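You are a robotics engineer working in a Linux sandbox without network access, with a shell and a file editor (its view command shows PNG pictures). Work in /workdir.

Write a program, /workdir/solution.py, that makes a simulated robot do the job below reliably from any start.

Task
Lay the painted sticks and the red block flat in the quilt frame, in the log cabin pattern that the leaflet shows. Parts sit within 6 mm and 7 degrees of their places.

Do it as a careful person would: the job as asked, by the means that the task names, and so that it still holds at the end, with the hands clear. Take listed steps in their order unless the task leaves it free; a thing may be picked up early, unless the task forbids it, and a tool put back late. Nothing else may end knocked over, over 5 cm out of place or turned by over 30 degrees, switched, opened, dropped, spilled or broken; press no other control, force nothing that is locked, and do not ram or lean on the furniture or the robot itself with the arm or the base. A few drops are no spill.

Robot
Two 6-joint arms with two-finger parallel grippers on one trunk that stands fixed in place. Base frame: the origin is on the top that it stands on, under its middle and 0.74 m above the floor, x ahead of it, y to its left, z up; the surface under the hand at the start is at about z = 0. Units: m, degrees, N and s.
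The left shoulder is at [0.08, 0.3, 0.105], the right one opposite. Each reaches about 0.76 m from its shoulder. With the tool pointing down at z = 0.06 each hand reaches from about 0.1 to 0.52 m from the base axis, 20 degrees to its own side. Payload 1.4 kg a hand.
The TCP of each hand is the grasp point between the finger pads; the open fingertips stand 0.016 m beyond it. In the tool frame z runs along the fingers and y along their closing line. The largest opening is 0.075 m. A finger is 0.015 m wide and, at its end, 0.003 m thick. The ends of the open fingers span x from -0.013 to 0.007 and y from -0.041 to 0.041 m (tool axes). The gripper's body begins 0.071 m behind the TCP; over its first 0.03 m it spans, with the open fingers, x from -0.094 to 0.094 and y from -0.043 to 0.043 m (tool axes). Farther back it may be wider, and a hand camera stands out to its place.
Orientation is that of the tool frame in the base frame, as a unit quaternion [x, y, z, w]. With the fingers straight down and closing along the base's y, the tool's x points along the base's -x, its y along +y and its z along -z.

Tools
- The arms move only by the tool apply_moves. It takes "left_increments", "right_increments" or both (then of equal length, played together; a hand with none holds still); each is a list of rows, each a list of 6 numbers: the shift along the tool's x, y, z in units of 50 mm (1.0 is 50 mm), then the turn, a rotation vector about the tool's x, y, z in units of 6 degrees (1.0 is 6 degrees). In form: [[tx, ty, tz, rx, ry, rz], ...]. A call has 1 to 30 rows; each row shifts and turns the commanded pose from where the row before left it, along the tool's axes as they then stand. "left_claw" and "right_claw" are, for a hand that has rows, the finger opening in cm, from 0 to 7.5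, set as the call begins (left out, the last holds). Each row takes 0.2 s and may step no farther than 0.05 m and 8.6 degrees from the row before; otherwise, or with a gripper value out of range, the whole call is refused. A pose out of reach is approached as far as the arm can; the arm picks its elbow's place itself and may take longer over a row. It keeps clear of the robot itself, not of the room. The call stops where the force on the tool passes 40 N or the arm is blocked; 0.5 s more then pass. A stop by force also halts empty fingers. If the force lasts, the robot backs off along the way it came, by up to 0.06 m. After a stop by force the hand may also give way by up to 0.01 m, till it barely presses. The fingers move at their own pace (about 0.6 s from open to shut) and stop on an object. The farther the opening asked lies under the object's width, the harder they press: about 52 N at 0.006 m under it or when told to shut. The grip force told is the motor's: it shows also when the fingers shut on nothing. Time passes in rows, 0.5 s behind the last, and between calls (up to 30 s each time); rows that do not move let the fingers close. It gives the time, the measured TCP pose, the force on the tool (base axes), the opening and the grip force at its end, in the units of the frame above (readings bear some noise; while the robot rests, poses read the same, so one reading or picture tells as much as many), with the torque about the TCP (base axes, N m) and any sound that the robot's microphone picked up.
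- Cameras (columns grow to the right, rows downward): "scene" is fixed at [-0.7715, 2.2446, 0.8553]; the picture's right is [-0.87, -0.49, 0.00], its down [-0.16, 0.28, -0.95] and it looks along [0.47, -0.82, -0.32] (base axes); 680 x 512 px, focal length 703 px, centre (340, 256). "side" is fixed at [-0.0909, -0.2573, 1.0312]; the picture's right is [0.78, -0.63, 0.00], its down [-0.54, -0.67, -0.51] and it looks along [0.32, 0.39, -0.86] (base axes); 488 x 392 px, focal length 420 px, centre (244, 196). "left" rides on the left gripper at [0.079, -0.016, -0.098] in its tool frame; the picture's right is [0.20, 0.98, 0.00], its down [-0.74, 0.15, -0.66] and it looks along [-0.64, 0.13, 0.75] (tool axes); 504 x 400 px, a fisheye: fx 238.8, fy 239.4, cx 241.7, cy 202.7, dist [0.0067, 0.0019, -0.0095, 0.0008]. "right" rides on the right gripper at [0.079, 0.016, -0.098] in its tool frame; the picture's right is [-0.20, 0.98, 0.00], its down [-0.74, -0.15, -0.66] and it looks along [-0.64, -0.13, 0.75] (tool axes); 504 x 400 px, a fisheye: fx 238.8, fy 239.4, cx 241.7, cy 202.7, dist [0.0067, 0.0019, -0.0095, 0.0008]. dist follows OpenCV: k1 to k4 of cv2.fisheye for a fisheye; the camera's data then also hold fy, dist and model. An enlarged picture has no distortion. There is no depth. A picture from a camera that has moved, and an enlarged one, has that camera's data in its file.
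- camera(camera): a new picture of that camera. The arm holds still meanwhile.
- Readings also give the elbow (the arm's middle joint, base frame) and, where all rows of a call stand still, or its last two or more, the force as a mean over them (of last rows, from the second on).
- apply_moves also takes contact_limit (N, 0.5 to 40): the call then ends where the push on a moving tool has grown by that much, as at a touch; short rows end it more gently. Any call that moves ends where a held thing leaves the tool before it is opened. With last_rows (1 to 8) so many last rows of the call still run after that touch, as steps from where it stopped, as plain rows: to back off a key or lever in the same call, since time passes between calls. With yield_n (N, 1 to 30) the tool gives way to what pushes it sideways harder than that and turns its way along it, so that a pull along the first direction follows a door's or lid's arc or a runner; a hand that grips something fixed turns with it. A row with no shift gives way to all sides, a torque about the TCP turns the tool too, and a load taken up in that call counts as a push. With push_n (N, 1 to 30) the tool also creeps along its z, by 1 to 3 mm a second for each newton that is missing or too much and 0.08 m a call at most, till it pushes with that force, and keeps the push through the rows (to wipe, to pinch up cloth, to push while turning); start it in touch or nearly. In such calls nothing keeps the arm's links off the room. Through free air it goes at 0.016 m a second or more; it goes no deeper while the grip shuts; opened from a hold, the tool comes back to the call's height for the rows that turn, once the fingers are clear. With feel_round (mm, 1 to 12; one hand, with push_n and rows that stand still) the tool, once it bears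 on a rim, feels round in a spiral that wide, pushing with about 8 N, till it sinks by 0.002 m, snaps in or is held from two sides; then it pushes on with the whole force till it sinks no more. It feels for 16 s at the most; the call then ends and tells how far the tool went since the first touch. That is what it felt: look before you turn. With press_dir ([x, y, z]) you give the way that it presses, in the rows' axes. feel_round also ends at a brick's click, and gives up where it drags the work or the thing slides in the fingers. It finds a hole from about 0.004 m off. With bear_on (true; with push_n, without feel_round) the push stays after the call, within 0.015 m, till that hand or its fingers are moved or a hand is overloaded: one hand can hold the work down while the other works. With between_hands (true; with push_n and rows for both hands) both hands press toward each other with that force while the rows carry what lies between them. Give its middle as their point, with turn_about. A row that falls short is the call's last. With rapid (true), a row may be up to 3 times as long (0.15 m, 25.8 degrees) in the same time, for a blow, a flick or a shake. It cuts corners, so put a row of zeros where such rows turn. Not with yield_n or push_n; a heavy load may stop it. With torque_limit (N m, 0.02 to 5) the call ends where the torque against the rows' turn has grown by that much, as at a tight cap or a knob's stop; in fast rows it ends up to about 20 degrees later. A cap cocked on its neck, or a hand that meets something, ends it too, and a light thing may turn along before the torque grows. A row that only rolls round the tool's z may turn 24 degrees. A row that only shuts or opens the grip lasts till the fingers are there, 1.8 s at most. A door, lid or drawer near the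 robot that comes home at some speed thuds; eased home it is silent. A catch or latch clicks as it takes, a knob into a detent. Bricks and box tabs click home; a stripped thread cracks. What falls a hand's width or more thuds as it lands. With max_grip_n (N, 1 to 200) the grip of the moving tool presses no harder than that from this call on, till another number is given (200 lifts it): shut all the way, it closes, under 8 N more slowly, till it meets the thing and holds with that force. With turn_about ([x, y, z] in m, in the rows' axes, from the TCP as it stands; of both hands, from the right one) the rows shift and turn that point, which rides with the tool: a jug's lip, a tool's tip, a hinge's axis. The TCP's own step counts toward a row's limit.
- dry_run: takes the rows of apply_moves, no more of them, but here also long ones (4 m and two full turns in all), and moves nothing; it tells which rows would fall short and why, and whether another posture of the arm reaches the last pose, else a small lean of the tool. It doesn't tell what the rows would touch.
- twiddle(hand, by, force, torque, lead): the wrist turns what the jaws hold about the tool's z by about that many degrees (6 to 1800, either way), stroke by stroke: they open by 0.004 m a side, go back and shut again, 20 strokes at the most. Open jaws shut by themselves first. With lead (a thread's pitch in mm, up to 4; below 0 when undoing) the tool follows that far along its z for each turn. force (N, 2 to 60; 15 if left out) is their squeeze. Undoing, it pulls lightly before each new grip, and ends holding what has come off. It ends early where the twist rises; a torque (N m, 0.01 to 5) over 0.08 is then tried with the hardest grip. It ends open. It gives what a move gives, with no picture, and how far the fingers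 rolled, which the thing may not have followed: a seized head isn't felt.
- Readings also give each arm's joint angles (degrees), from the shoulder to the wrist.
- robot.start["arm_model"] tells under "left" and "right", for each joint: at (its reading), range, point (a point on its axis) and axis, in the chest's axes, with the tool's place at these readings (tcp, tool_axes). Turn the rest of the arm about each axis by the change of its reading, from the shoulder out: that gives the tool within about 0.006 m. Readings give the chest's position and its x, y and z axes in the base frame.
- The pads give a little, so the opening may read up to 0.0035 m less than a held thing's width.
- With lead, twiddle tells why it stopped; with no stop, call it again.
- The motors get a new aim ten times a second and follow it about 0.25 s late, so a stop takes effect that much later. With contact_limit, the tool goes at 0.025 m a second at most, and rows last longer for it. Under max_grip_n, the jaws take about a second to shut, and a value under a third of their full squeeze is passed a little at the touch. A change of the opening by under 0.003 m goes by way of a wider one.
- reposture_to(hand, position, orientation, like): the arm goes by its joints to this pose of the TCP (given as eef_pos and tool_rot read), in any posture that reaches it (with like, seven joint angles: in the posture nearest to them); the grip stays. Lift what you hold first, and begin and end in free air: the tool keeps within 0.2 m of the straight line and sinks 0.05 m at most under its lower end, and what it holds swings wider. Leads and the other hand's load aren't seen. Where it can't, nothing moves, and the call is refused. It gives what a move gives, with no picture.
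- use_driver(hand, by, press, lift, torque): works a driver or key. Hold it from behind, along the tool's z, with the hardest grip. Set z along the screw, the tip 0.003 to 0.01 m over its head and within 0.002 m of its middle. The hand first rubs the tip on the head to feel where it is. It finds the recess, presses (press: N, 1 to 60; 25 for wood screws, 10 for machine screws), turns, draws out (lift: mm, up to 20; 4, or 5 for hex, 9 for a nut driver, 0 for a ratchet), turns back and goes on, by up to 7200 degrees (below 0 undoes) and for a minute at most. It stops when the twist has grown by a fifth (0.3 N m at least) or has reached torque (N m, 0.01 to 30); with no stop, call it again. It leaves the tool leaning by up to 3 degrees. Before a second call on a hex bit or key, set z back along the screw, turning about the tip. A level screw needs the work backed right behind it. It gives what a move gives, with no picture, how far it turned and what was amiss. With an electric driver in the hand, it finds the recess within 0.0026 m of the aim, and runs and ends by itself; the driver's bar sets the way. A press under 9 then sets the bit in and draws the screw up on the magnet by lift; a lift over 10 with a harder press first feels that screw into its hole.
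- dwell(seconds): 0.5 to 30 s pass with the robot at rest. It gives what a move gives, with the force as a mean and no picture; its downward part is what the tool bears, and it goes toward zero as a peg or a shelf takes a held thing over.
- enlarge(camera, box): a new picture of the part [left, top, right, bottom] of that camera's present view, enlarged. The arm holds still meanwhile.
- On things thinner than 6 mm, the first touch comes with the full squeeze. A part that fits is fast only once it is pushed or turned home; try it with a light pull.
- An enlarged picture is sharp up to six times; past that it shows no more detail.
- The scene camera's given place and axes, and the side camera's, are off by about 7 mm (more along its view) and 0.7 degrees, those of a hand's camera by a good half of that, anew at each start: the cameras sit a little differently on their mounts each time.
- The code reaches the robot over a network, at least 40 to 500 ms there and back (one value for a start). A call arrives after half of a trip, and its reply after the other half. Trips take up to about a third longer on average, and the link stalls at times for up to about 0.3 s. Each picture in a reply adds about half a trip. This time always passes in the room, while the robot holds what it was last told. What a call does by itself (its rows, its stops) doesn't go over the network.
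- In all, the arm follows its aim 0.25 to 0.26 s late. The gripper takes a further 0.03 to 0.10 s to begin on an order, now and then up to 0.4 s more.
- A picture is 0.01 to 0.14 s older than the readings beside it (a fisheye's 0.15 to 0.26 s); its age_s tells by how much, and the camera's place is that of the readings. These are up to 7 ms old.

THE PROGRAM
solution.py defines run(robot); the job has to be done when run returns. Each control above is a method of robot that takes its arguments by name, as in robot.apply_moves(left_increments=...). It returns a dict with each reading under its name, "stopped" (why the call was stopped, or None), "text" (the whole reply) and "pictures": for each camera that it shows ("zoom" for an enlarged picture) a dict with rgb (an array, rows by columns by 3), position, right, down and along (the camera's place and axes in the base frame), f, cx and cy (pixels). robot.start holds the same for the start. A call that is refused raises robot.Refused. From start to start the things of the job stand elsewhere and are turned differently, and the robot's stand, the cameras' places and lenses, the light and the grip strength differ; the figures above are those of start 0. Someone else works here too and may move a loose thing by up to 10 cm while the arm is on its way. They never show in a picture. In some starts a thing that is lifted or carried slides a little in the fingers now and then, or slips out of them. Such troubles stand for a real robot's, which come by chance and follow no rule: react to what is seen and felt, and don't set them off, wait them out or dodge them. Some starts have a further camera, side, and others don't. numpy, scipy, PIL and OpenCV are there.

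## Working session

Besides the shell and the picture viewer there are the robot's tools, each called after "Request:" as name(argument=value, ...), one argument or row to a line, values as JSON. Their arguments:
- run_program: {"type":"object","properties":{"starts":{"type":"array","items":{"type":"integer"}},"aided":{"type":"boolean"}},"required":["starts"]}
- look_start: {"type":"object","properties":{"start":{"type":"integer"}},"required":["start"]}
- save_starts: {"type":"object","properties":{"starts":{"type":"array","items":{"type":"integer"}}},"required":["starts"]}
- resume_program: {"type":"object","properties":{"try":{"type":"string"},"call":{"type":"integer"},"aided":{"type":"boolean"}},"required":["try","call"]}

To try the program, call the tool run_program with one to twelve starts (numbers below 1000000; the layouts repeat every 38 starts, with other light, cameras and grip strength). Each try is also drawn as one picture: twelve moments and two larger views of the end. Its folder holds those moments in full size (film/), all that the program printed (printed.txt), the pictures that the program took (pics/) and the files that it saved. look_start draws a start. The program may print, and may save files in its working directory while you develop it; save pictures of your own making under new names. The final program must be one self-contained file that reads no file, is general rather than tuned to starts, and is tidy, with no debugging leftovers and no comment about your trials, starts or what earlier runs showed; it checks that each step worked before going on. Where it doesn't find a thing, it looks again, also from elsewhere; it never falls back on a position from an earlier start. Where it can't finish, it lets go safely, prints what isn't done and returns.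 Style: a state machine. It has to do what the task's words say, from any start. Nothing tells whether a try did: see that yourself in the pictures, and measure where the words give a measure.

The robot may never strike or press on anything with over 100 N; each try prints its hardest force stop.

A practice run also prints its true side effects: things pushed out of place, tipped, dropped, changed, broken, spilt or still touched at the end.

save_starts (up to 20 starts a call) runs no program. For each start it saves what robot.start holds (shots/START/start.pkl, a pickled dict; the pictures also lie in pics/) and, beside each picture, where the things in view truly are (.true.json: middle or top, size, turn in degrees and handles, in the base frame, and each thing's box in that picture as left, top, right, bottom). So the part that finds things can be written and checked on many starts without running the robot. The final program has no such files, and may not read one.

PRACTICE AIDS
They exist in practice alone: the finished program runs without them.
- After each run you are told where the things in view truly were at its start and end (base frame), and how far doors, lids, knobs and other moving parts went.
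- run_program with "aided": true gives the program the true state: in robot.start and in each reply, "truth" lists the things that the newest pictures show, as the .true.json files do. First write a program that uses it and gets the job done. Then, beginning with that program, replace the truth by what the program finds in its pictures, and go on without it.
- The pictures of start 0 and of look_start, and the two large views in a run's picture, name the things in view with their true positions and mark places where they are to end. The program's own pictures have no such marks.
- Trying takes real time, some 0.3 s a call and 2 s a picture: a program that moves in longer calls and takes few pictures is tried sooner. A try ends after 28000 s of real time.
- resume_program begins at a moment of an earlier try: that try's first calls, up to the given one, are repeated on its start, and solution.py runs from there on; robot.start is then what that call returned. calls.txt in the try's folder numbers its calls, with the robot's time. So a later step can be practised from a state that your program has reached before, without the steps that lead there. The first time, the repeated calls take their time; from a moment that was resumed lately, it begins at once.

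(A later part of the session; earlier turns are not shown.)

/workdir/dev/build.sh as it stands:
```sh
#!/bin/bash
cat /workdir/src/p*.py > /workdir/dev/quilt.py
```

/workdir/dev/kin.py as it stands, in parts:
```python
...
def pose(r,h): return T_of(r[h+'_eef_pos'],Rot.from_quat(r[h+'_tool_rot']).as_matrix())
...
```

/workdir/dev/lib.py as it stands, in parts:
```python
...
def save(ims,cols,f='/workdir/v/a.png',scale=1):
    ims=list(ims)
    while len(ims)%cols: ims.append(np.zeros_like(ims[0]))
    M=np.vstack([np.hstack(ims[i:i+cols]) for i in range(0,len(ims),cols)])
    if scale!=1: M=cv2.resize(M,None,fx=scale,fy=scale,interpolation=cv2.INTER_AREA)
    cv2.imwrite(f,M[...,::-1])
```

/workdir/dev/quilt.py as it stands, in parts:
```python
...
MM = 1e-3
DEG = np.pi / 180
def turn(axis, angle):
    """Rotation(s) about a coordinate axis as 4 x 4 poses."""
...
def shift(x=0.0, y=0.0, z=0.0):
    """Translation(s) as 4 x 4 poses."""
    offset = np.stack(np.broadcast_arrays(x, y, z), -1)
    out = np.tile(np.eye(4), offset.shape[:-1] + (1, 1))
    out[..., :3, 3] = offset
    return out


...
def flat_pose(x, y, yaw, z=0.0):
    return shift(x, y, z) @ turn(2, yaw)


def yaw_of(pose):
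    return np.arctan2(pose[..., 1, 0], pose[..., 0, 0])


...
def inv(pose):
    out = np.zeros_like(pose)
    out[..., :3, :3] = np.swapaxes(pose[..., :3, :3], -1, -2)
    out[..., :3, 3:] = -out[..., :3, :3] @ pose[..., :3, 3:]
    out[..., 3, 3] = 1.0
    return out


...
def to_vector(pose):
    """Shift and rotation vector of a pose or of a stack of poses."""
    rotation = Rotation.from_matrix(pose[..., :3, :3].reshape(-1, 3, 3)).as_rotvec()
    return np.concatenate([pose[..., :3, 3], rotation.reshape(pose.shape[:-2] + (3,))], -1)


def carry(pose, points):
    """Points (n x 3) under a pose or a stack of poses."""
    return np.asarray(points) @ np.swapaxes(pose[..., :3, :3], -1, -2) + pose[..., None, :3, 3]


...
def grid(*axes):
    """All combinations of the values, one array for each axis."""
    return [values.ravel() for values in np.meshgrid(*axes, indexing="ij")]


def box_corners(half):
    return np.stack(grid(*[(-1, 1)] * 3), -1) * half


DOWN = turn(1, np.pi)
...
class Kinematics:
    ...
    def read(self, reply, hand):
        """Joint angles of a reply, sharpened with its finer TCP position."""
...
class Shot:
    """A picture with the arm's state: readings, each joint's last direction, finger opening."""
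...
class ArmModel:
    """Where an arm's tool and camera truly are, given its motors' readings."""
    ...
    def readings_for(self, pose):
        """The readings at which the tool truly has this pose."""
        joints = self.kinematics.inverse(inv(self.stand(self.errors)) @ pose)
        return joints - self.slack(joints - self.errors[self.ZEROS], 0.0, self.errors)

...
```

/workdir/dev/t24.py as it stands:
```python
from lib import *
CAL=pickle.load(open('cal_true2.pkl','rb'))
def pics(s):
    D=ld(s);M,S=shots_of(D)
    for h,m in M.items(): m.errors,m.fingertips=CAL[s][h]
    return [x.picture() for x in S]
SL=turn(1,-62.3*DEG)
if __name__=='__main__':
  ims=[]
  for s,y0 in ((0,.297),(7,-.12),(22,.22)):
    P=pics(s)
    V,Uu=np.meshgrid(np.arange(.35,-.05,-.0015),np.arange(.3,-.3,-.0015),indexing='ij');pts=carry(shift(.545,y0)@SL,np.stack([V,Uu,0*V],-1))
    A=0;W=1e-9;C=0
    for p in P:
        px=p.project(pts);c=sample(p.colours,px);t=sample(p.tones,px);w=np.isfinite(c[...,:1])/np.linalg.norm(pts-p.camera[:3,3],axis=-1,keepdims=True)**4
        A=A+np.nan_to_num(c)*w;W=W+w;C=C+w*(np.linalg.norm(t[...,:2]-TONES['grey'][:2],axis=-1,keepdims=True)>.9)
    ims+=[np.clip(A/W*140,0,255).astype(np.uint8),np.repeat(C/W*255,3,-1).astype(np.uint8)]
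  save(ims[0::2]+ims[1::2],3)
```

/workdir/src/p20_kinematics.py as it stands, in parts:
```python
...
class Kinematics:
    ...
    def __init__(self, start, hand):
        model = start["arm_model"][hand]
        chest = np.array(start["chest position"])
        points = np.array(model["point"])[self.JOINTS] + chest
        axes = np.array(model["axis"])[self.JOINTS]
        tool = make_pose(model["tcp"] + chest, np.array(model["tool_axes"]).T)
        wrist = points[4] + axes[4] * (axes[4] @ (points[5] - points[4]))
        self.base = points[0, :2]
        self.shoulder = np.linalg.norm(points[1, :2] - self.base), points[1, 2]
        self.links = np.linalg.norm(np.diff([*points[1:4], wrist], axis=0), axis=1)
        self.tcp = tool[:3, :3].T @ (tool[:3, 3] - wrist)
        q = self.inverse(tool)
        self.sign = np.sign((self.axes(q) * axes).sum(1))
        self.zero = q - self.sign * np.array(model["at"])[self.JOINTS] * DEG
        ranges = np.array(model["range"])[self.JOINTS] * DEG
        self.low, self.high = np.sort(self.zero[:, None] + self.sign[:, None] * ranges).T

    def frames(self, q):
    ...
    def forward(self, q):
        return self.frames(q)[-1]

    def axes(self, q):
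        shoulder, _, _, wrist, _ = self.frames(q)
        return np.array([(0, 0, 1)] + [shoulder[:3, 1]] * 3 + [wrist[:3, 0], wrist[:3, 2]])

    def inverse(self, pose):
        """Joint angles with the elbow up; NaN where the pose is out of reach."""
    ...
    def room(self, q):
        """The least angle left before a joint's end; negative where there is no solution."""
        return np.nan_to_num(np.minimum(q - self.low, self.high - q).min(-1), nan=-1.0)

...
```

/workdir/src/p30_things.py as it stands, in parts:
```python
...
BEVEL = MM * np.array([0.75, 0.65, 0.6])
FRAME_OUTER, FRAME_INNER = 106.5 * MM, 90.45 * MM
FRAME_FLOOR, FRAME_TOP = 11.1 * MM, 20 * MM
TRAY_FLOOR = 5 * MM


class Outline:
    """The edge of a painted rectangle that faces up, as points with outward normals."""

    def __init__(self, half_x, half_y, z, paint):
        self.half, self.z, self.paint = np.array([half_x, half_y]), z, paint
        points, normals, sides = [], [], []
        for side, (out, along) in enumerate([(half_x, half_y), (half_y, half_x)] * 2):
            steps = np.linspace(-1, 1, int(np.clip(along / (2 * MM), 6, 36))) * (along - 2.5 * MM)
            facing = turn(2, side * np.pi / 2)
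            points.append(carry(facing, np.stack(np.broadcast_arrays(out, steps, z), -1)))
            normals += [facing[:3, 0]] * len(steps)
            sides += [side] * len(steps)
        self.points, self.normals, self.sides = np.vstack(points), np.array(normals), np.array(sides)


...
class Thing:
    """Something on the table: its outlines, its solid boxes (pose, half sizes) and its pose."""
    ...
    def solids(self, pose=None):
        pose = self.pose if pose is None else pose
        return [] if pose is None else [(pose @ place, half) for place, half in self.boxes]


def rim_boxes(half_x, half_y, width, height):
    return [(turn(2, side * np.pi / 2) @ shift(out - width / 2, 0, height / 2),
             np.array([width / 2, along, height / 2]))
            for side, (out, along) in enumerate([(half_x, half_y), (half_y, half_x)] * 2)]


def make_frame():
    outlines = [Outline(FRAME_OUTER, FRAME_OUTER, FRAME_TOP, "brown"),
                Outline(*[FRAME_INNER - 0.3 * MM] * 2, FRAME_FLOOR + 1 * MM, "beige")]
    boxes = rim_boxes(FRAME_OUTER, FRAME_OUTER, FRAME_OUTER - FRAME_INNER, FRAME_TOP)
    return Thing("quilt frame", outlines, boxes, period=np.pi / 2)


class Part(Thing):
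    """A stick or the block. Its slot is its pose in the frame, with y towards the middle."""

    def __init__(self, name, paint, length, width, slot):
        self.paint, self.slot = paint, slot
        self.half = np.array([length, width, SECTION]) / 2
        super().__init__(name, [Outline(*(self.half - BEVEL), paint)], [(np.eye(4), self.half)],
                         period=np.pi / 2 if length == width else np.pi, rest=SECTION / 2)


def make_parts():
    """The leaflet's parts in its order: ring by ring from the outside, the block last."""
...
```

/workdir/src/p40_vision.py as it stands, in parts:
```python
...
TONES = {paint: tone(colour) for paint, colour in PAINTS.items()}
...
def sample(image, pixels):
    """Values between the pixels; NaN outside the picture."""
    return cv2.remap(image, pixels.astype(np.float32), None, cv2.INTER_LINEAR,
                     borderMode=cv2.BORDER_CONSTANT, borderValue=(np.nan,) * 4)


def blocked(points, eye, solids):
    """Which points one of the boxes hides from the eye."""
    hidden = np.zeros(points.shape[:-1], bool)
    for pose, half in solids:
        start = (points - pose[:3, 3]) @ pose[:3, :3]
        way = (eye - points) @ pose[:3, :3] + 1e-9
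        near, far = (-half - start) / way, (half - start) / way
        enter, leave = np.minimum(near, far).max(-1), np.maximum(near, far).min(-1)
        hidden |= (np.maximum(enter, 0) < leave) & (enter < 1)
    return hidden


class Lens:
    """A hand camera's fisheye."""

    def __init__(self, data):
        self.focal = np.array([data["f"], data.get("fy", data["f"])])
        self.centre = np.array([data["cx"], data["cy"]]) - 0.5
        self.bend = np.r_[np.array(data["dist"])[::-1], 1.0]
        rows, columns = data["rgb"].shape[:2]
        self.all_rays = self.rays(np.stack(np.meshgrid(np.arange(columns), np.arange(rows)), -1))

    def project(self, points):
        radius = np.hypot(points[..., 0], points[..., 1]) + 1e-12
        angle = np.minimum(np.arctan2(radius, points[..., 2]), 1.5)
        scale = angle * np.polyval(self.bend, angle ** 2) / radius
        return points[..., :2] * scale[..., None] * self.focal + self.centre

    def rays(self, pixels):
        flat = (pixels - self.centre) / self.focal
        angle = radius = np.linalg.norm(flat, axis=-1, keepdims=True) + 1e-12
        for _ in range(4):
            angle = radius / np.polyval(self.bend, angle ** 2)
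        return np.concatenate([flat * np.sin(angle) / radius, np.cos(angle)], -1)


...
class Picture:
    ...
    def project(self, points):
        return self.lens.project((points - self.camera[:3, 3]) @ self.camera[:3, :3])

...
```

View /workdir/v/a.png

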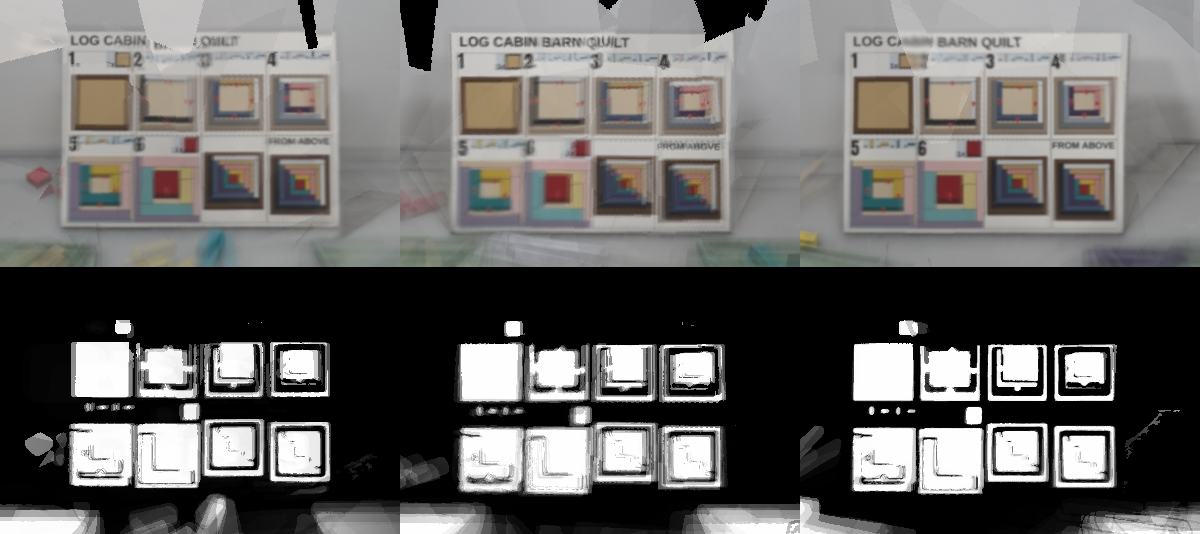

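```bash
cd /workdir; python - <<'E'
import re
s=open('src/p30_things.py').read()
s=s.replace('''TRAY_FLOOR = 5 * MM
''','''TRAY_FLOOR, TRAY_TOP, TRAY_RIM = 5 * MM, 14 * MM, 5 * MM
LEAFLET_SLANT = turn(1, -62 * DEG)
''')
s=s.replace('''class Part(Thing):''','''def make_tray(pose, half):
    floor = shift(z=TRAY_FLOOR / 2), np.r_[half, TRAY_FLOOR / 2]
    return Thing("tray", [], [floor] + rim_boxes(*half, TRAY_RIM, TRAY_TOP), pose=pose)


def make_leaflet(pose):
    """The leaflet with the room behind it that its stand takes, and a margin."""
    board = LEAFLET_SLANT @ shift(0.15, 0, -0.085), np.array([0.16, 0.217, 0.09])
    return Thing("leaflet", [], [board], pose=pose)


class Part(Thing):''')
open('src/p30_things.py','w').write(s)
s=open('src/p40_vision.py').read()
s=s.rstrip('\n')+'''


def find_leaflet(pictures):
    """The stand whose slanted face shows two rows of coloured panels within a plain margin."""
    up, across = grid([0.008, 0.03, 0.06, 0.09, 0.11, 0.137, 0.16, 0.19, 0.225, 0.28, 0.34],
                      np.r_[-0.25, -0.21, np.linspace(-0.18, 0.18, 6), 0.21, 0.25])
    printed = (np.abs(across) < 0.2) & ((np.abs(up - 0.07) < 0.05) | (np.abs(up - 0.195) < 0.045))
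    points = carry(LEAFLET_SLANT, np.c_[up, across, 0 * up])
    coloured = [cv2.blur(np.minimum(np.linalg.norm(picture.tones[..., :2] - TONES["grey"][:2], axis=-1), 1),
                         (3, 3)) for picture in pictures]
    best, spans = np.array([0.55, 0.0, 0.0]), np.array([0.15, 0.6, 15 * DEG])
    for counts in [(11, 31, 3), (7, 7, 7), (7, 7, 5)]:
        places = best + np.stack(grid(*[np.linspace(-1, 1, count) for count in counts]), -1) * spans
        spots = carry(flat_pose(*places.T), points)
        seen = np.array([sample(image, picture.project(spots)) for picture, image in zip(pictures, coloured)])
        shares = np.nansum(seen, 0) / (np.isfinite(seen).sum(0) + 0.1)
        scores = shares[:, printed].mean(1) - shares[:, ~printed].mean(1)
        best, spans = places[scores.argmax()], 2 * spans / (np.array(counts) - 1)
    return make_leaflet(flat_pose(*best)) if scores.max() > 0.3 else None


def find_trays(pictures):
    """The large green rectangles in a view from above that is pieced together from the pictures."""
    cell, corner = 3 * MM, np.array([0.0, -1.0])
    places = corner + cell * np.stack(np.meshgrid(np.arange(250), np.arange(667)), -1)
    points = np.dstack([places, np.full(places.shape[:2], TRAY_TOP - 3 * MM)])
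    votes = np.zeros(places.shape[:2])
    for picture in pictures:
        warmth, green, _ = np.moveaxis(sample(picture.tones, picture.project(points)) - TONES["grey"], -1, 0)
        weight = picture.camera[2, 3] ** 4 / ((points - picture.camera[:3, 3]) ** 2).sum(-1) ** 4
        plain = (np.abs(warmth) < 1.2) & (np.abs(green) < 2.2)
        votes += np.where(plain, weight * np.clip(green - 0.6, -0.5, 0.5), 0)
    mask = cv2.morphologyEx((votes > 0).astype(np.uint8), cv2.MORPH_OPEN, np.ones((3, 3)))
    trays = []
    for contour in cv2.findContours(mask, cv2.RETR_EXTERNAL, cv2.CHAIN_APPROX_NONE)[0]:
        centre, size, angle = cv2.minAreaRect(contour)
        if min(size) * cell > 0.15:
            trays.append(make_tray(flat_pose(*corner + cell * np.array(centre), angle * DEG), cell * np.array(size) / 2))
    return trays
'''+'\n\n'
open('src/p40_vision.py','w').write(s)
E
dev/build.sh; cd dev; cat > t25.py <<'E'
from t24 import *
ims=[]
for s in (0,1,2,7,11,12,14,18,22,28,33,37):
    P=pics(s)
    if s not in (1,7,14,22,28): P=[p for p in P if p.camera[1,3]>0]
    t=time.time();L=find_leaflet(P);t1=time.time();T=find_trays(P);t2=time.time()
    print(s,len(P),'%.1f %.1f'%(t1-t,t2-t1),L.pose[:2,3]*1e3,round(yaw_of(L.pose)/DEG,1),[np.r_[t.pose[:2,3]*1e3,yaw_of(t.pose)/DEG,t.boxes[0][1][:2]*1e3].round() for t in T])
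    X,Y=np.meshgrid(np.arange(.75,-.0,-.004),np.arange(1.0,-.8,-.004),indexing='ij');Q=np.stack([X,Y,0*X+.012],-1);best=np.zeros(X.shape);I=np.zeros(X.shape+(3,),np.float32)
    for p in P:
        c=sample(p.colours,p.project(Q));q=np.where(np.isfinite(c[...,0]),p.camera[2,3]/np.linalg.norm(Q-p.camera[:3,3],axis=-1)**2,0);k=q>best;I[k]=c[k];best[k]=q[k]
    I=np.clip(I*140,0,255).astype(np.uint8)
    for t in T:
        c=carry(t.pose,box_corners(t.boxes[0][1]));cv2.polylines(I,[cv2.convexHull(np.c_[(1-c[:,1])/.004,(.75-c[:,0])/.004].round().astype(np.int32))],True,(255,0,0))
    ims.append(I)
save(ims,3)
E
python t25.py
```

```text
0 16 0.6 0.7 [546.67 297.78] 0.0 [array([351., 582.,   0., 162., 142.]), array([351.,   5.,  90., 147., 162.])]
1 32 0.9 1.2 [540.   -17.78] -0.0 [array([351., 284.,  90., 141., 162.]), array([ 351., -295.,   90.,  141.,  162.])]
2 21 0.7 0.8 [526.67 222.22] 0.0 [array([351., 534.,  90., 143., 162.]), array([351., -52.,  90., 150., 162.])]
7 32 1.4 1.4 [ 533.33 -102.22] 0.0 [array([351., 179.,  90., 147., 162.]), array([ 350., -392.,   90.,  143.,  160.])]
11 16 0.7 0.7 [536.67 297.78] 0.0 [array([352., 584.,   1., 163., 143.]), array([361.,   7.,   2., 165., 145.])]
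12 16 0.4 0.5 [530.   315.56] 2.5 [array([349., 585.,   1., 165., 143.]), array([353.,   3.,  89., 145., 166.])]
14 32 0.9 1.0 [533.33  97.78] 0.0 [array([351., 385.,   0., 162., 142.]), array([ 352., -194.,   90.,  146.,  164.])]
18 16 0.5 0.5 [536.67 315.56] 0.0 [array([351., 586.,  90., 143., 162.]), array([352.,   0.,  90., 148., 164.])]
22 32 0.9 1.0 [536.67 244.44] 0.0 [array([352., 534.,  78., 143., 164.]), array([349., -46.,   0., 160., 141.])]
28 32 0.9 0.9 [540.   226.67] 0.0 [array([351., 484.,  90., 143., 162.]), array([ 357., -106.,   90.,  144.,  162.])]
33 16 0.5 0.6 [523.33 271.11] 0.0 [array([351., 586.,  90., 142., 162.]), array([352.,   2.,  90., 144., 164.])]
37 16 0.4 0.5 [536.67 280.  ] 0.0 [array([351., 584.,   0., 162., 141.]), array([352., -14.,  87., 145., 163.])]
```

View /workdir/v/a.png

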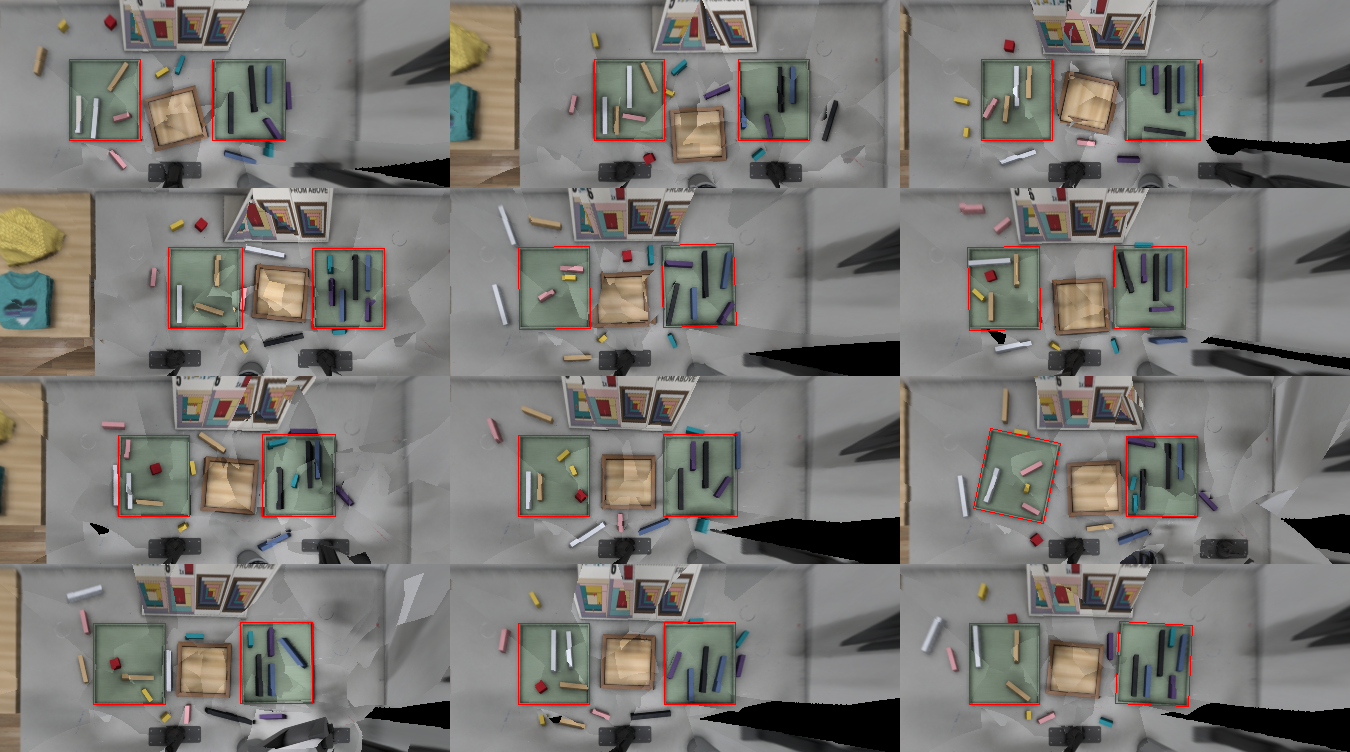

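```bash
cd /workdir; python - <<'E'
s=open('src/p30_things.py').read()
s=s.replace('''def make_tray(pose, half):
    floor = shift(z=TRAY_FLOOR / 2), np.r_[half, TRAY_FLOOR / 2]
    return Thing("tray", [], [floor] + rim_boxes(*half, TRAY_RIM, TRAY_TOP), pose=pose)
''','''def make_tray(pose, half):
    return Thing("tray", [], rim_boxes(*half, TRAY_RIM, TRAY_TOP), pose=pose)
''')
s=s.replace('''    def __init__(self, half_x, half_y, z, paint):
        self.half''','''    def __init__(self, half_x, half_y, z, paint, place=np.eye(4)):
        self.half''')
s=s.replace("facing = turn(2, side * np.pi / 2)\n","facing = place @ turn(2, side * np.pi / 2)\n")
s=s.replace('''        return [] if pose is None else [(pose @ place, half) for place, half in self.boxes]
''','''        return [] if pose is None else [(pose @ place, half) for place, half in self.boxes]

    def covers(self, points):
        """Which points lie within its extent, seen from above."""
        extent = np.max([np.abs(carry(place, box_corners(half))).max(0) for place, half in self.boxes], 0)
        return (np.abs((points - self.pose[:3, 3]) @ self.pose[:3, :3]) < extent)[..., :2].all(-1)
''')
s=s.replace('''def make_frame():
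    outlines = [Outline(FRAME_OUTER, FRAME_OUTER, FRAME_TOP, "brown"),
                Outline(*[FRAME_INNER - 0.3 * MM] * 2, FRAME_FLOOR + 1 * MM, "beige")]
    boxes = rim_boxes(FRAME_OUTER, FRAME_OUTER, FRAME_OUTER - FRAME_INNER, FRAME_TOP)
    return Thing("quilt frame", outlines, boxes, period=np.pi / 2)
''','''def make_frame(laid=()):
    """The frame, with the parts that lie in their slots as further outlines and boxes."""
    outlines = [Outline(FRAME_OUTER, FRAME_OUTER, FRAME_TOP, "brown")]
    if len(laid) < 4:
        outlines.append(Outline(*[FRAME_INNER - 0.3 * MM] * 2, FRAME_FLOOR + 1 * MM, "beige"))
    outlines += [Outline(*(part.half - BEVEL), part.paint, part.slot) for part in laid[-6:]]
    boxes = rim_boxes(FRAME_OUTER, FRAME_OUTER, FRAME_OUTER - FRAME_INNER, FRAME_TOP)
    return Thing("quilt frame", outlines, boxes + [(part.slot, part.half) for part in laid], np.pi / 2)
''')
open('src/p30_things.py','w').write(s)
s=open('src/p40_vision.py').read()
a=s.index('def blocked');b=s.index('class Lens')
s=s[:a]+'''def blocked(points, eye, solids):
    """Which points one of the boxes hides from the eye."""
    if not solids:
        return np.zeros(len(points), bool)
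    poses, halves = (np.array(column)[:, None] for column in zip(*solids))
    start = (points - poses[..., :3, 3]) @ poses[:, 0, :3, :3]
    way = (eye - points) @ poses[:, 0, :3, :3] + 1e-9
    near, far = (-halves - start) / way, (halves - start) / way
    enter, leave = np.minimum(near, far).max(-1), np.maximum(near, far).min(-1)
    return ((np.maximum(enter, 0) < leave) & (enter < 1)).any(0)


'''+s[b:]
s=s.replace('''    up, across = grid([0.008, 0.03, 0.06, 0.09, 0.11, 0.137, 0.16, 0.19, 0.225, 0.28, 0.34],
                      np.r_[-0.25, -0.21, np.linspace(-0.18, 0.18, 6), 0.21, 0.25])
    printed = (np.abs(across) < 0.2) & ((np.abs(up - 0.07) < 0.05) | (np.abs(up - 0.195) < 0.045))
''','''    up, across = grid([0.012, 0.03, 0.07, 0.112, 0.128, 0.144, 0.158, 0.19, 0.23, 0.243, 0.28, 0.34],
                      np.outer([-1, 1], [0.05, 0.14, 0.178, 0.189, 0.199, 0.21, 0.25]).ravel())
    printed = (np.abs(across) < 0.195) & ((np.abs(up - 0.07) < 0.05) | (np.abs(up - 0.195) < 0.045))
''')
s=s.replace("cell * np.array(size) / 2))","cell * (np.array(size) / 2 - 1)))")
open('src/p40_vision.py','w').write(s)
s=open('src/p20_kinematics.py').read()
s=s.replace('''        self.low, self.high = np.sort(self.zero[:, None] + self.sign[:, None] * ranges).T
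''','''        self.low, self.high = (np.sort(self.zero[:, None] + self.sign[:, None] * ranges) + (6 * DEG, -6 * DEG)).T
        self.low[2] = 12 * DEG
''')
s=s.replace('"""The least angle left before a joint\'s end; negative where there is no solution."""','"""The least angle left of the joints\' working ranges; negative where there is no solution."""')
open('src/p20_kinematics.py','w').write(s)
E
cat > src/p60_arm.py <<'E'
# --------------------------------------------------------------------------- arm control

OPEN, SHUT = 75 * MM, 0.0
TIP = 16 * MM


class Trouble(Exception):
    """A step did not go as planned."""


def subdivide(corners, count):
    """The polyline through the corners, with this many steps to each leg."""
    steps = np.linspace(0, len(corners) - 1, (len(corners) - 1) * count + 1)
    return np.stack([np.interp(steps, np.arange(len(corners)), column) for column in corners.T], -1)


class Arm:
    """One arm: where it is, what it holds, and how it is moved."""

    # How far each joint's friction keeps it behind its command, going down and going up.
    LAG = DEG * np.array([(-0.25, -0.55, -0.72, -0.3, -0.32, -0.39), (0.36, 0.55, 0.42, 0.52, 0.48, 0.36)])
    ROW_UNITS = np.r_[[50 * MM] * 3, [6 * DEG] * 3]

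    def __init__(self, robot, hand):
        self.robot, self.hand = robot, hand
        self.model = ArmModel(robot.start, hand)
        self.kinematics = self.model.kinematics
        self.trend = np.zeros(6)
        self.held = self.hold = None
        self.note(robot.start)
        self.aim = self.readings

    @property
    def tool(self):
        return self.model.tool(self.readings, self.trend)

    def note(self, reply):
        self.readings = self.kinematics.read(reply, self.hand)
        self.opening = reply[f"{self.hand}_finger_gap"]

    def anchor(self):
        """Make the commanded pose the one that the arm has now."""
        self.aim = self.readings
        pose = self.kinematics.forward(self.aim)
        self.note(self.robot.reposture_to(hand=self.hand, position=pose[:3, 3].tolist(),
                                          orientation=Rotation.from_matrix(pose[:3, :3]).as_quat().tolist()))

    def steps(self, path):
        poses = self.kinematics.forward(path)
        return to_vector(inv(poses[:-1]) @ poses[1:])

    def rows(self, aims):
        return {f"{self.hand}_increments": (self.steps(np.vstack([self.aim, aims])) / self.ROW_UNITS).tolist()}

    def send(self, aims, opening=None):
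        claw = {} if opening is None else {f"{self.hand}_claw": 100 * float(opening)}
        reply = self.robot.apply_moves(**self.rows(aims), **claw)
        self.note(reply)
        self.aim = self.readings if reply["stopped"] else aims[-1]
        if reply["stopped"]:
            raise Trouble(f"the {self.hand} arm was stopped: {reply['stopped']}")

    def follow(self, waypoints, opening=None, speed=0.17):
        """Go through these joint readings, easing in and out and leading each joint by its lag."""
        path = subdivide(np.vstack([self.readings, waypoints]), 16)
        if not np.isfinite(path).all():
            raise Trouble(f"a pose is out of the {self.hand} arm's reach")
        steps = self.steps(path)
        effort = np.max([np.linalg.norm(steps[:, :3], axis=1) / (0.2 * speed),
                         np.linalg.norm(steps[:, 3:], axis=1) / (5.4 * DEG),
                         np.abs(np.diff(path, axis=0)).max(1) / (8 * DEG)], 0)
        count = int(effort.sum()) + 4
        pace = np.minimum(np.minimum(np.arange(1, count + 1) / 2, np.arange(count - 0.5, 0, -1) / 3), 1)
        marks = effort.sum() * np.r_[0, np.cumsum(pace) / pace.sum(), 1]
        path = np.stack([np.interp(marks, np.r_[0, np.cumsum(effort)], column) for column in path.T], -1)
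        lead, aims = self.aim - self.readings, []
        for change, readings in zip(np.diff(path, axis=0), path[1:]):
            lead = np.clip(lead + 8 * change, *self.LAG)
            self.trend = np.clip(self.trend + change / (0.15 * DEG), -1, 1)
            aims.append(readings + lead)
        for first in range(0, len(aims), 30):
            self.send(np.array(aims[first:first + 30]), None if first else opening)

    def go(self, poses, opening=None, speed=0.05):
        """Take the tool through these poses; gives what it misses the last by, in base axes."""
        poses = np.reshape(poses, (-1, 4, 4))
        self.follow(self.model.readings_for(poses), opening, speed)
        return self.tool[:3, 3] - poses[-1, :3, 3]

    def settle(self, pose, opening=None, within=1.5 * MM):
        """Bring the tool to a pose in free air, with a second go if the first is not exact."""
        for _ in range(3):
            miss = np.linalg.norm(self.go(pose, opening, 0.1))
            if miss < within:
                return
            opening = None
        if miss > within + 2 * MM:
            raise Trouble(f"the {self.hand} arm stays {miss / MM:.0f} mm off its mark")

    def set_fingers(self, opening):
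        self.send(np.tile(self.aim, (2, 1)), opening)

    def allows(self, waypoints):
        """Whether the robot's own guard against touching itself lets the arm go this way."""
        path = subdivide(np.vstack([self.aim, waypoints]), 30 // len(waypoints))
        return "would fall short" not in self.robot.dry_run(**self.rows(path[1:]))["text"]

    def look(self):
        rgb = self.robot.camera(camera=self.hand)["pictures"][self.hand]["rgb"]
        return Shot(self.model, rgb, self.readings, self.trend, self.opening)

    def raised(self, readings, height):
        """The same posture, swung up at the shoulder by about this height."""
        reach = np.linalg.norm(self.kinematics.forward(readings)[..., :2, 3] - self.kinematics.base, axis=-1)
        return readings - np.multiply.outer(height / np.maximum(reach, 0.2), np.eye(6)[1])

    def tucked(self, readings):
        """A posture with the same azimuth and roll that holds the hand high and near the base."""
        pose = shift(*self.kinematics.base) @ shift(0.26, 0, 0.13) @ turn(1, -8 * DEG) @ DOWN
        return np.r_[readings[0], self.kinematics.inverse(pose)[1:5], readings[5]]

    def stand_solids(self):
        place = shift(*self.kinematics.base)
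        return [(place, MM * np.array([36, 100, 6])), (place, MM * np.array([36, 38, 140]))]

    def link_solids(self):
        """Boxes round the upper arm, the forearm and the wrist."""
        frames = self.kinematics.frames(self.readings)
        return [(frame @ shift(z=length / 2), np.array([0.04, 0.045, length / 2 + 0.04]))
                for frame, length in zip(frames, self.kinematics.links)]

    def hand_solids(self):
        return [(self.tool @ shift(z=-0.09), np.array([0.1, 0.05, 0.11]))]


E
cat > src/p70_world.py <<'E'
# --------------------------------------------------------------------------- the table

# Points on a finger's skin (from its inner face outward) and on the gripper's body and camera.
FINGER_SKIN = MM * np.array([(x, y, z) for z, back, front, thick in [
    (16, -5, 7, 3), (11, -9, 7.5, 3.7), (6, -14, 8, 4.4), (-2, -21, 9, 5.5), (-13, -30, 10, 7),
    (-32, -30, 12, 14), (-52, -30, 14, 22)] for x in np.linspace(back, front, 4) for y in (0, thick)])
HAND_SKIN = MM * np.vstack([np.stack(grid(*axes), -1) for axes in [
    (np.linspace(-94, 20, 5), (-45, -22, 0, 22, 45), [-71]), ((-94, -37, 20), (-45, 45), (-110, -150)),
    ((68, 100), (-40, -20, 0, 20, 40), [-85]), ([100], (-40, 0, 40), [-130])]])
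FAR = 30 * MM


def distances(points, solids):
    """Each point's distance from the nearest box, negative inside and FAR at most."""
    flat = points.reshape(-1, 3)
    nearest = np.full(len(flat), FAR)
    low, high = flat.min(0), flat.max(0)
    columns = flat.T.copy()
    for pose, half in solids:
        centre, extent = pose[:3, 3], np.abs(pose[:3, :3]) @ half + FAR
        if np.all(centre + extent > low) and np.all(centre - extent < high):
            near = np.flatnonzero(np.abs(columns[1] - centre[1]) < extent[1])
            for axis in (2, 0):
                near = near[np.abs(columns[axis, near] - centre[axis]) < extent[axis]]
            beyond = np.abs((flat[near] - centre) @ pose[:3, :3]) - half
            gap = np.linalg.norm(np.maximum(beyond, 0), axis=1) + np.minimum(beyond.max(1), 0)
            nearest[near] = np.minimum(nearest[near], gap)
    return nearest.reshape(points.shape[:-1])


def spine(part, count=9):
    """Points along the middle of a part; it reaches part.half[1] beyond them."""
    return np.outer(np.linspace(-1, 1, count), (part.half[0] - part.half[1] / 2, 0, 0))


class World:
    """What is known of the table: the things on it and the room that the hands have."""

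    def __init__(self, arms):
        self.arms, self.frame, self.parts = arms, make_frame(), make_parts()
        self.trays, self.leaflet, self.laid = [], None, []
        tools = np.array([arm.tool[:3, 3] for arm in arms])
        self.start_area = np.array([tools.min(0), tools.max(0)]) + [(-0.11,), (0.11,)]

    def loose(self):
        return [part for part in self.parts if part not in self.laid]

    def things(self):
        return [thing for thing in (self.frame, self.leaflet, *self.trays, *self.loose())
                if thing and thing.pose is not None]

    def set_laid(self, parts):
        pose, self.laid, self.frame = self.frame.pose, parts, make_frame(parts)
        self.frame.pose = pose

    def floor(self, points):
        """The height that a part rests on at these points."""
        height = np.zeros(points.shape[:-1])
        for thing, level in [(tray, TRAY_FLOOR) for tray in self.trays] + [(self.frame, FRAME_FLOOR)]:
            if thing.pose is not None:
                height = np.where(thing.covers(points), level, height)
        return height

    def solids(self, arm, *ignored):
        """Everything that the arm could touch, or that could hide something from its camera."""
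        solids = [solid for thing in self.things() if thing not in ignored and thing is not arm.held
                  for solid in thing.solids()]
        for each in self.arms:
            solids += each.stand_solids() + ([] if each is arm else each.link_solids() + each.hand_solids())
        return solids

    def borders(self, points):
        """How far points lie within the area that is known to be open: that round the things."""
        corners = np.vstack([self.start_area] + [
            carry(pose, box_corners(half)) + (0, side, 0) for thing in self.things()
            for pose, half in thing.solids() for side in (-0.14, 0.14)])
        ahead = self.leaflet.pose[0, 3] + 0.2 if self.leaflet else self.start_area[1, 0]
        return np.min([points[..., 2], ahead - points[..., 0], points[..., 1] - corners[:, 1].min(),
                       corners[:, 1].max() - points[..., 1]], 0)

    def clearance(self, arm, readings, opening, *ignored):
        """The least gap between the arm and its surroundings, for each set of joint readings."""
        tools = arm.model.tool(readings)
        openings = np.broadcast_to(opening, len(readings))[:, None, None]
        fingers = (FINGER_SKIN + openings * (0, 0.5, 0))[:, None] * np.array([[(1, -1, 1)], [(1, 1, 1)]])
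        _, elbow, forearm, wrist, _ = (frame[:, None, :3, 3] for frame in arm.kinematics.frames(readings))
        links = np.hstack([elbow + np.linspace(0, 1, 5)[:, None] * (forearm - elbow), wrist])
        bulges = np.vstack([np.eye(3), -np.eye(3)]) * 0.04
        groups = [(carry(tools, fingers.reshape(len(tools), -1, 3)), 0.0), (carry(tools, HAND_SKIN), 5 * MM),
                  ((links[:, :, None] + bulges).reshape(len(tools), -1, 3), 5 * MM)]
        points = np.hstack([group for group, _ in groups])
        margins = np.concatenate([np.full(group.shape[1], margin) for group, margin in groups])
        return (np.minimum(distances(points, self.solids(arm, *ignored)), self.borders(points)) - margins).min(1)

    def route(self, arm, goal, opening):
        """Waypoints to the goal that keep the arm and its load clear of everything."""
        start, best, most = arm.readings, None, 0.0
        detours = [[[], [arm.raised(end, 0.05)], [arm.raised(end, 0.04), arm.tucked(end)],
                    [arm.raised(end, 0.015), arm.tucked(end)]] for end in (start, goal)]
        for first, last in sorted(itertools.product(range(4), repeat=2), key=sum):
            waypoints = np.array(detours[0][first] + detours[1][last][::-1] + [goal])
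            path = subdivide(np.vstack([start, waypoints]), 14)
            gaps = self.clearance(arm, path, opening)
            if arm.held:
                load = carry(arm.model.tool(path) @ arm.hold, spine(arm.held))
                room = np.minimum(distances(load, self.solids(arm)), self.borders(load)).min(1)
                gaps = np.minimum(gaps, room + 18 * MM * (room >= FAR) - arm.held.half[1])
            tips = arm.model.tool(path)[:, :3, 3]
            ends = [gaps[k] - 2 * MM + 0.15 * np.linalg.norm(tips - tips[k], axis=1) for k in (0, -1)]
            spare = (gaps - np.min(ends + [np.full(len(path), 16 * MM)], 0)).min()
            if spare >= 0:
                return waypoints
            if spare + 12 * MM > most:
                best, most = waypoints, spare + 12 * MM
        if best is None:
            raise Trouble(f"the {arm.hand} arm has no free way")
        return best


E
dev/build.sh; cd dev; python t25.py | cut -c1-50
```

```text
0 16 0.8 0.6 [546.67 293.33] 0.0 [array([351., 582
1 32 1.3 1.1 [543.33 -17.78] 0.0 [array([351., 284
2 21 1.3 0.9 [540.   213.33] 2.5 [array([351., 534
7 32 1.9 1.3 [ 540.   -102.22] -0.0 [array([351., 
11 16 0.9 0.7 [536.67 293.33] 0.0 [array([352., 58
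12 16 0.8 0.6 [530. 320.] 0.0 [array([349., 585., 
14 32 1.8 1.3 [533.33  97.78] 0.0 [array([351., 38
18 16 0.7 0.5 [540. 320.] -2.5 [array([351., 586.,
22 32 1.2 0.9 [536.67 244.44] 0.0 [array([352., 53
28 32 1.2 1.0 [540.   222.22] 0.0 [array([351., 48
33 16 0.6 0.5 [526.67 271.11] 0.0 [array([351., 58
37 16 0.6 0.5 [540.   275.56] 0.0 [array([351., 58
```

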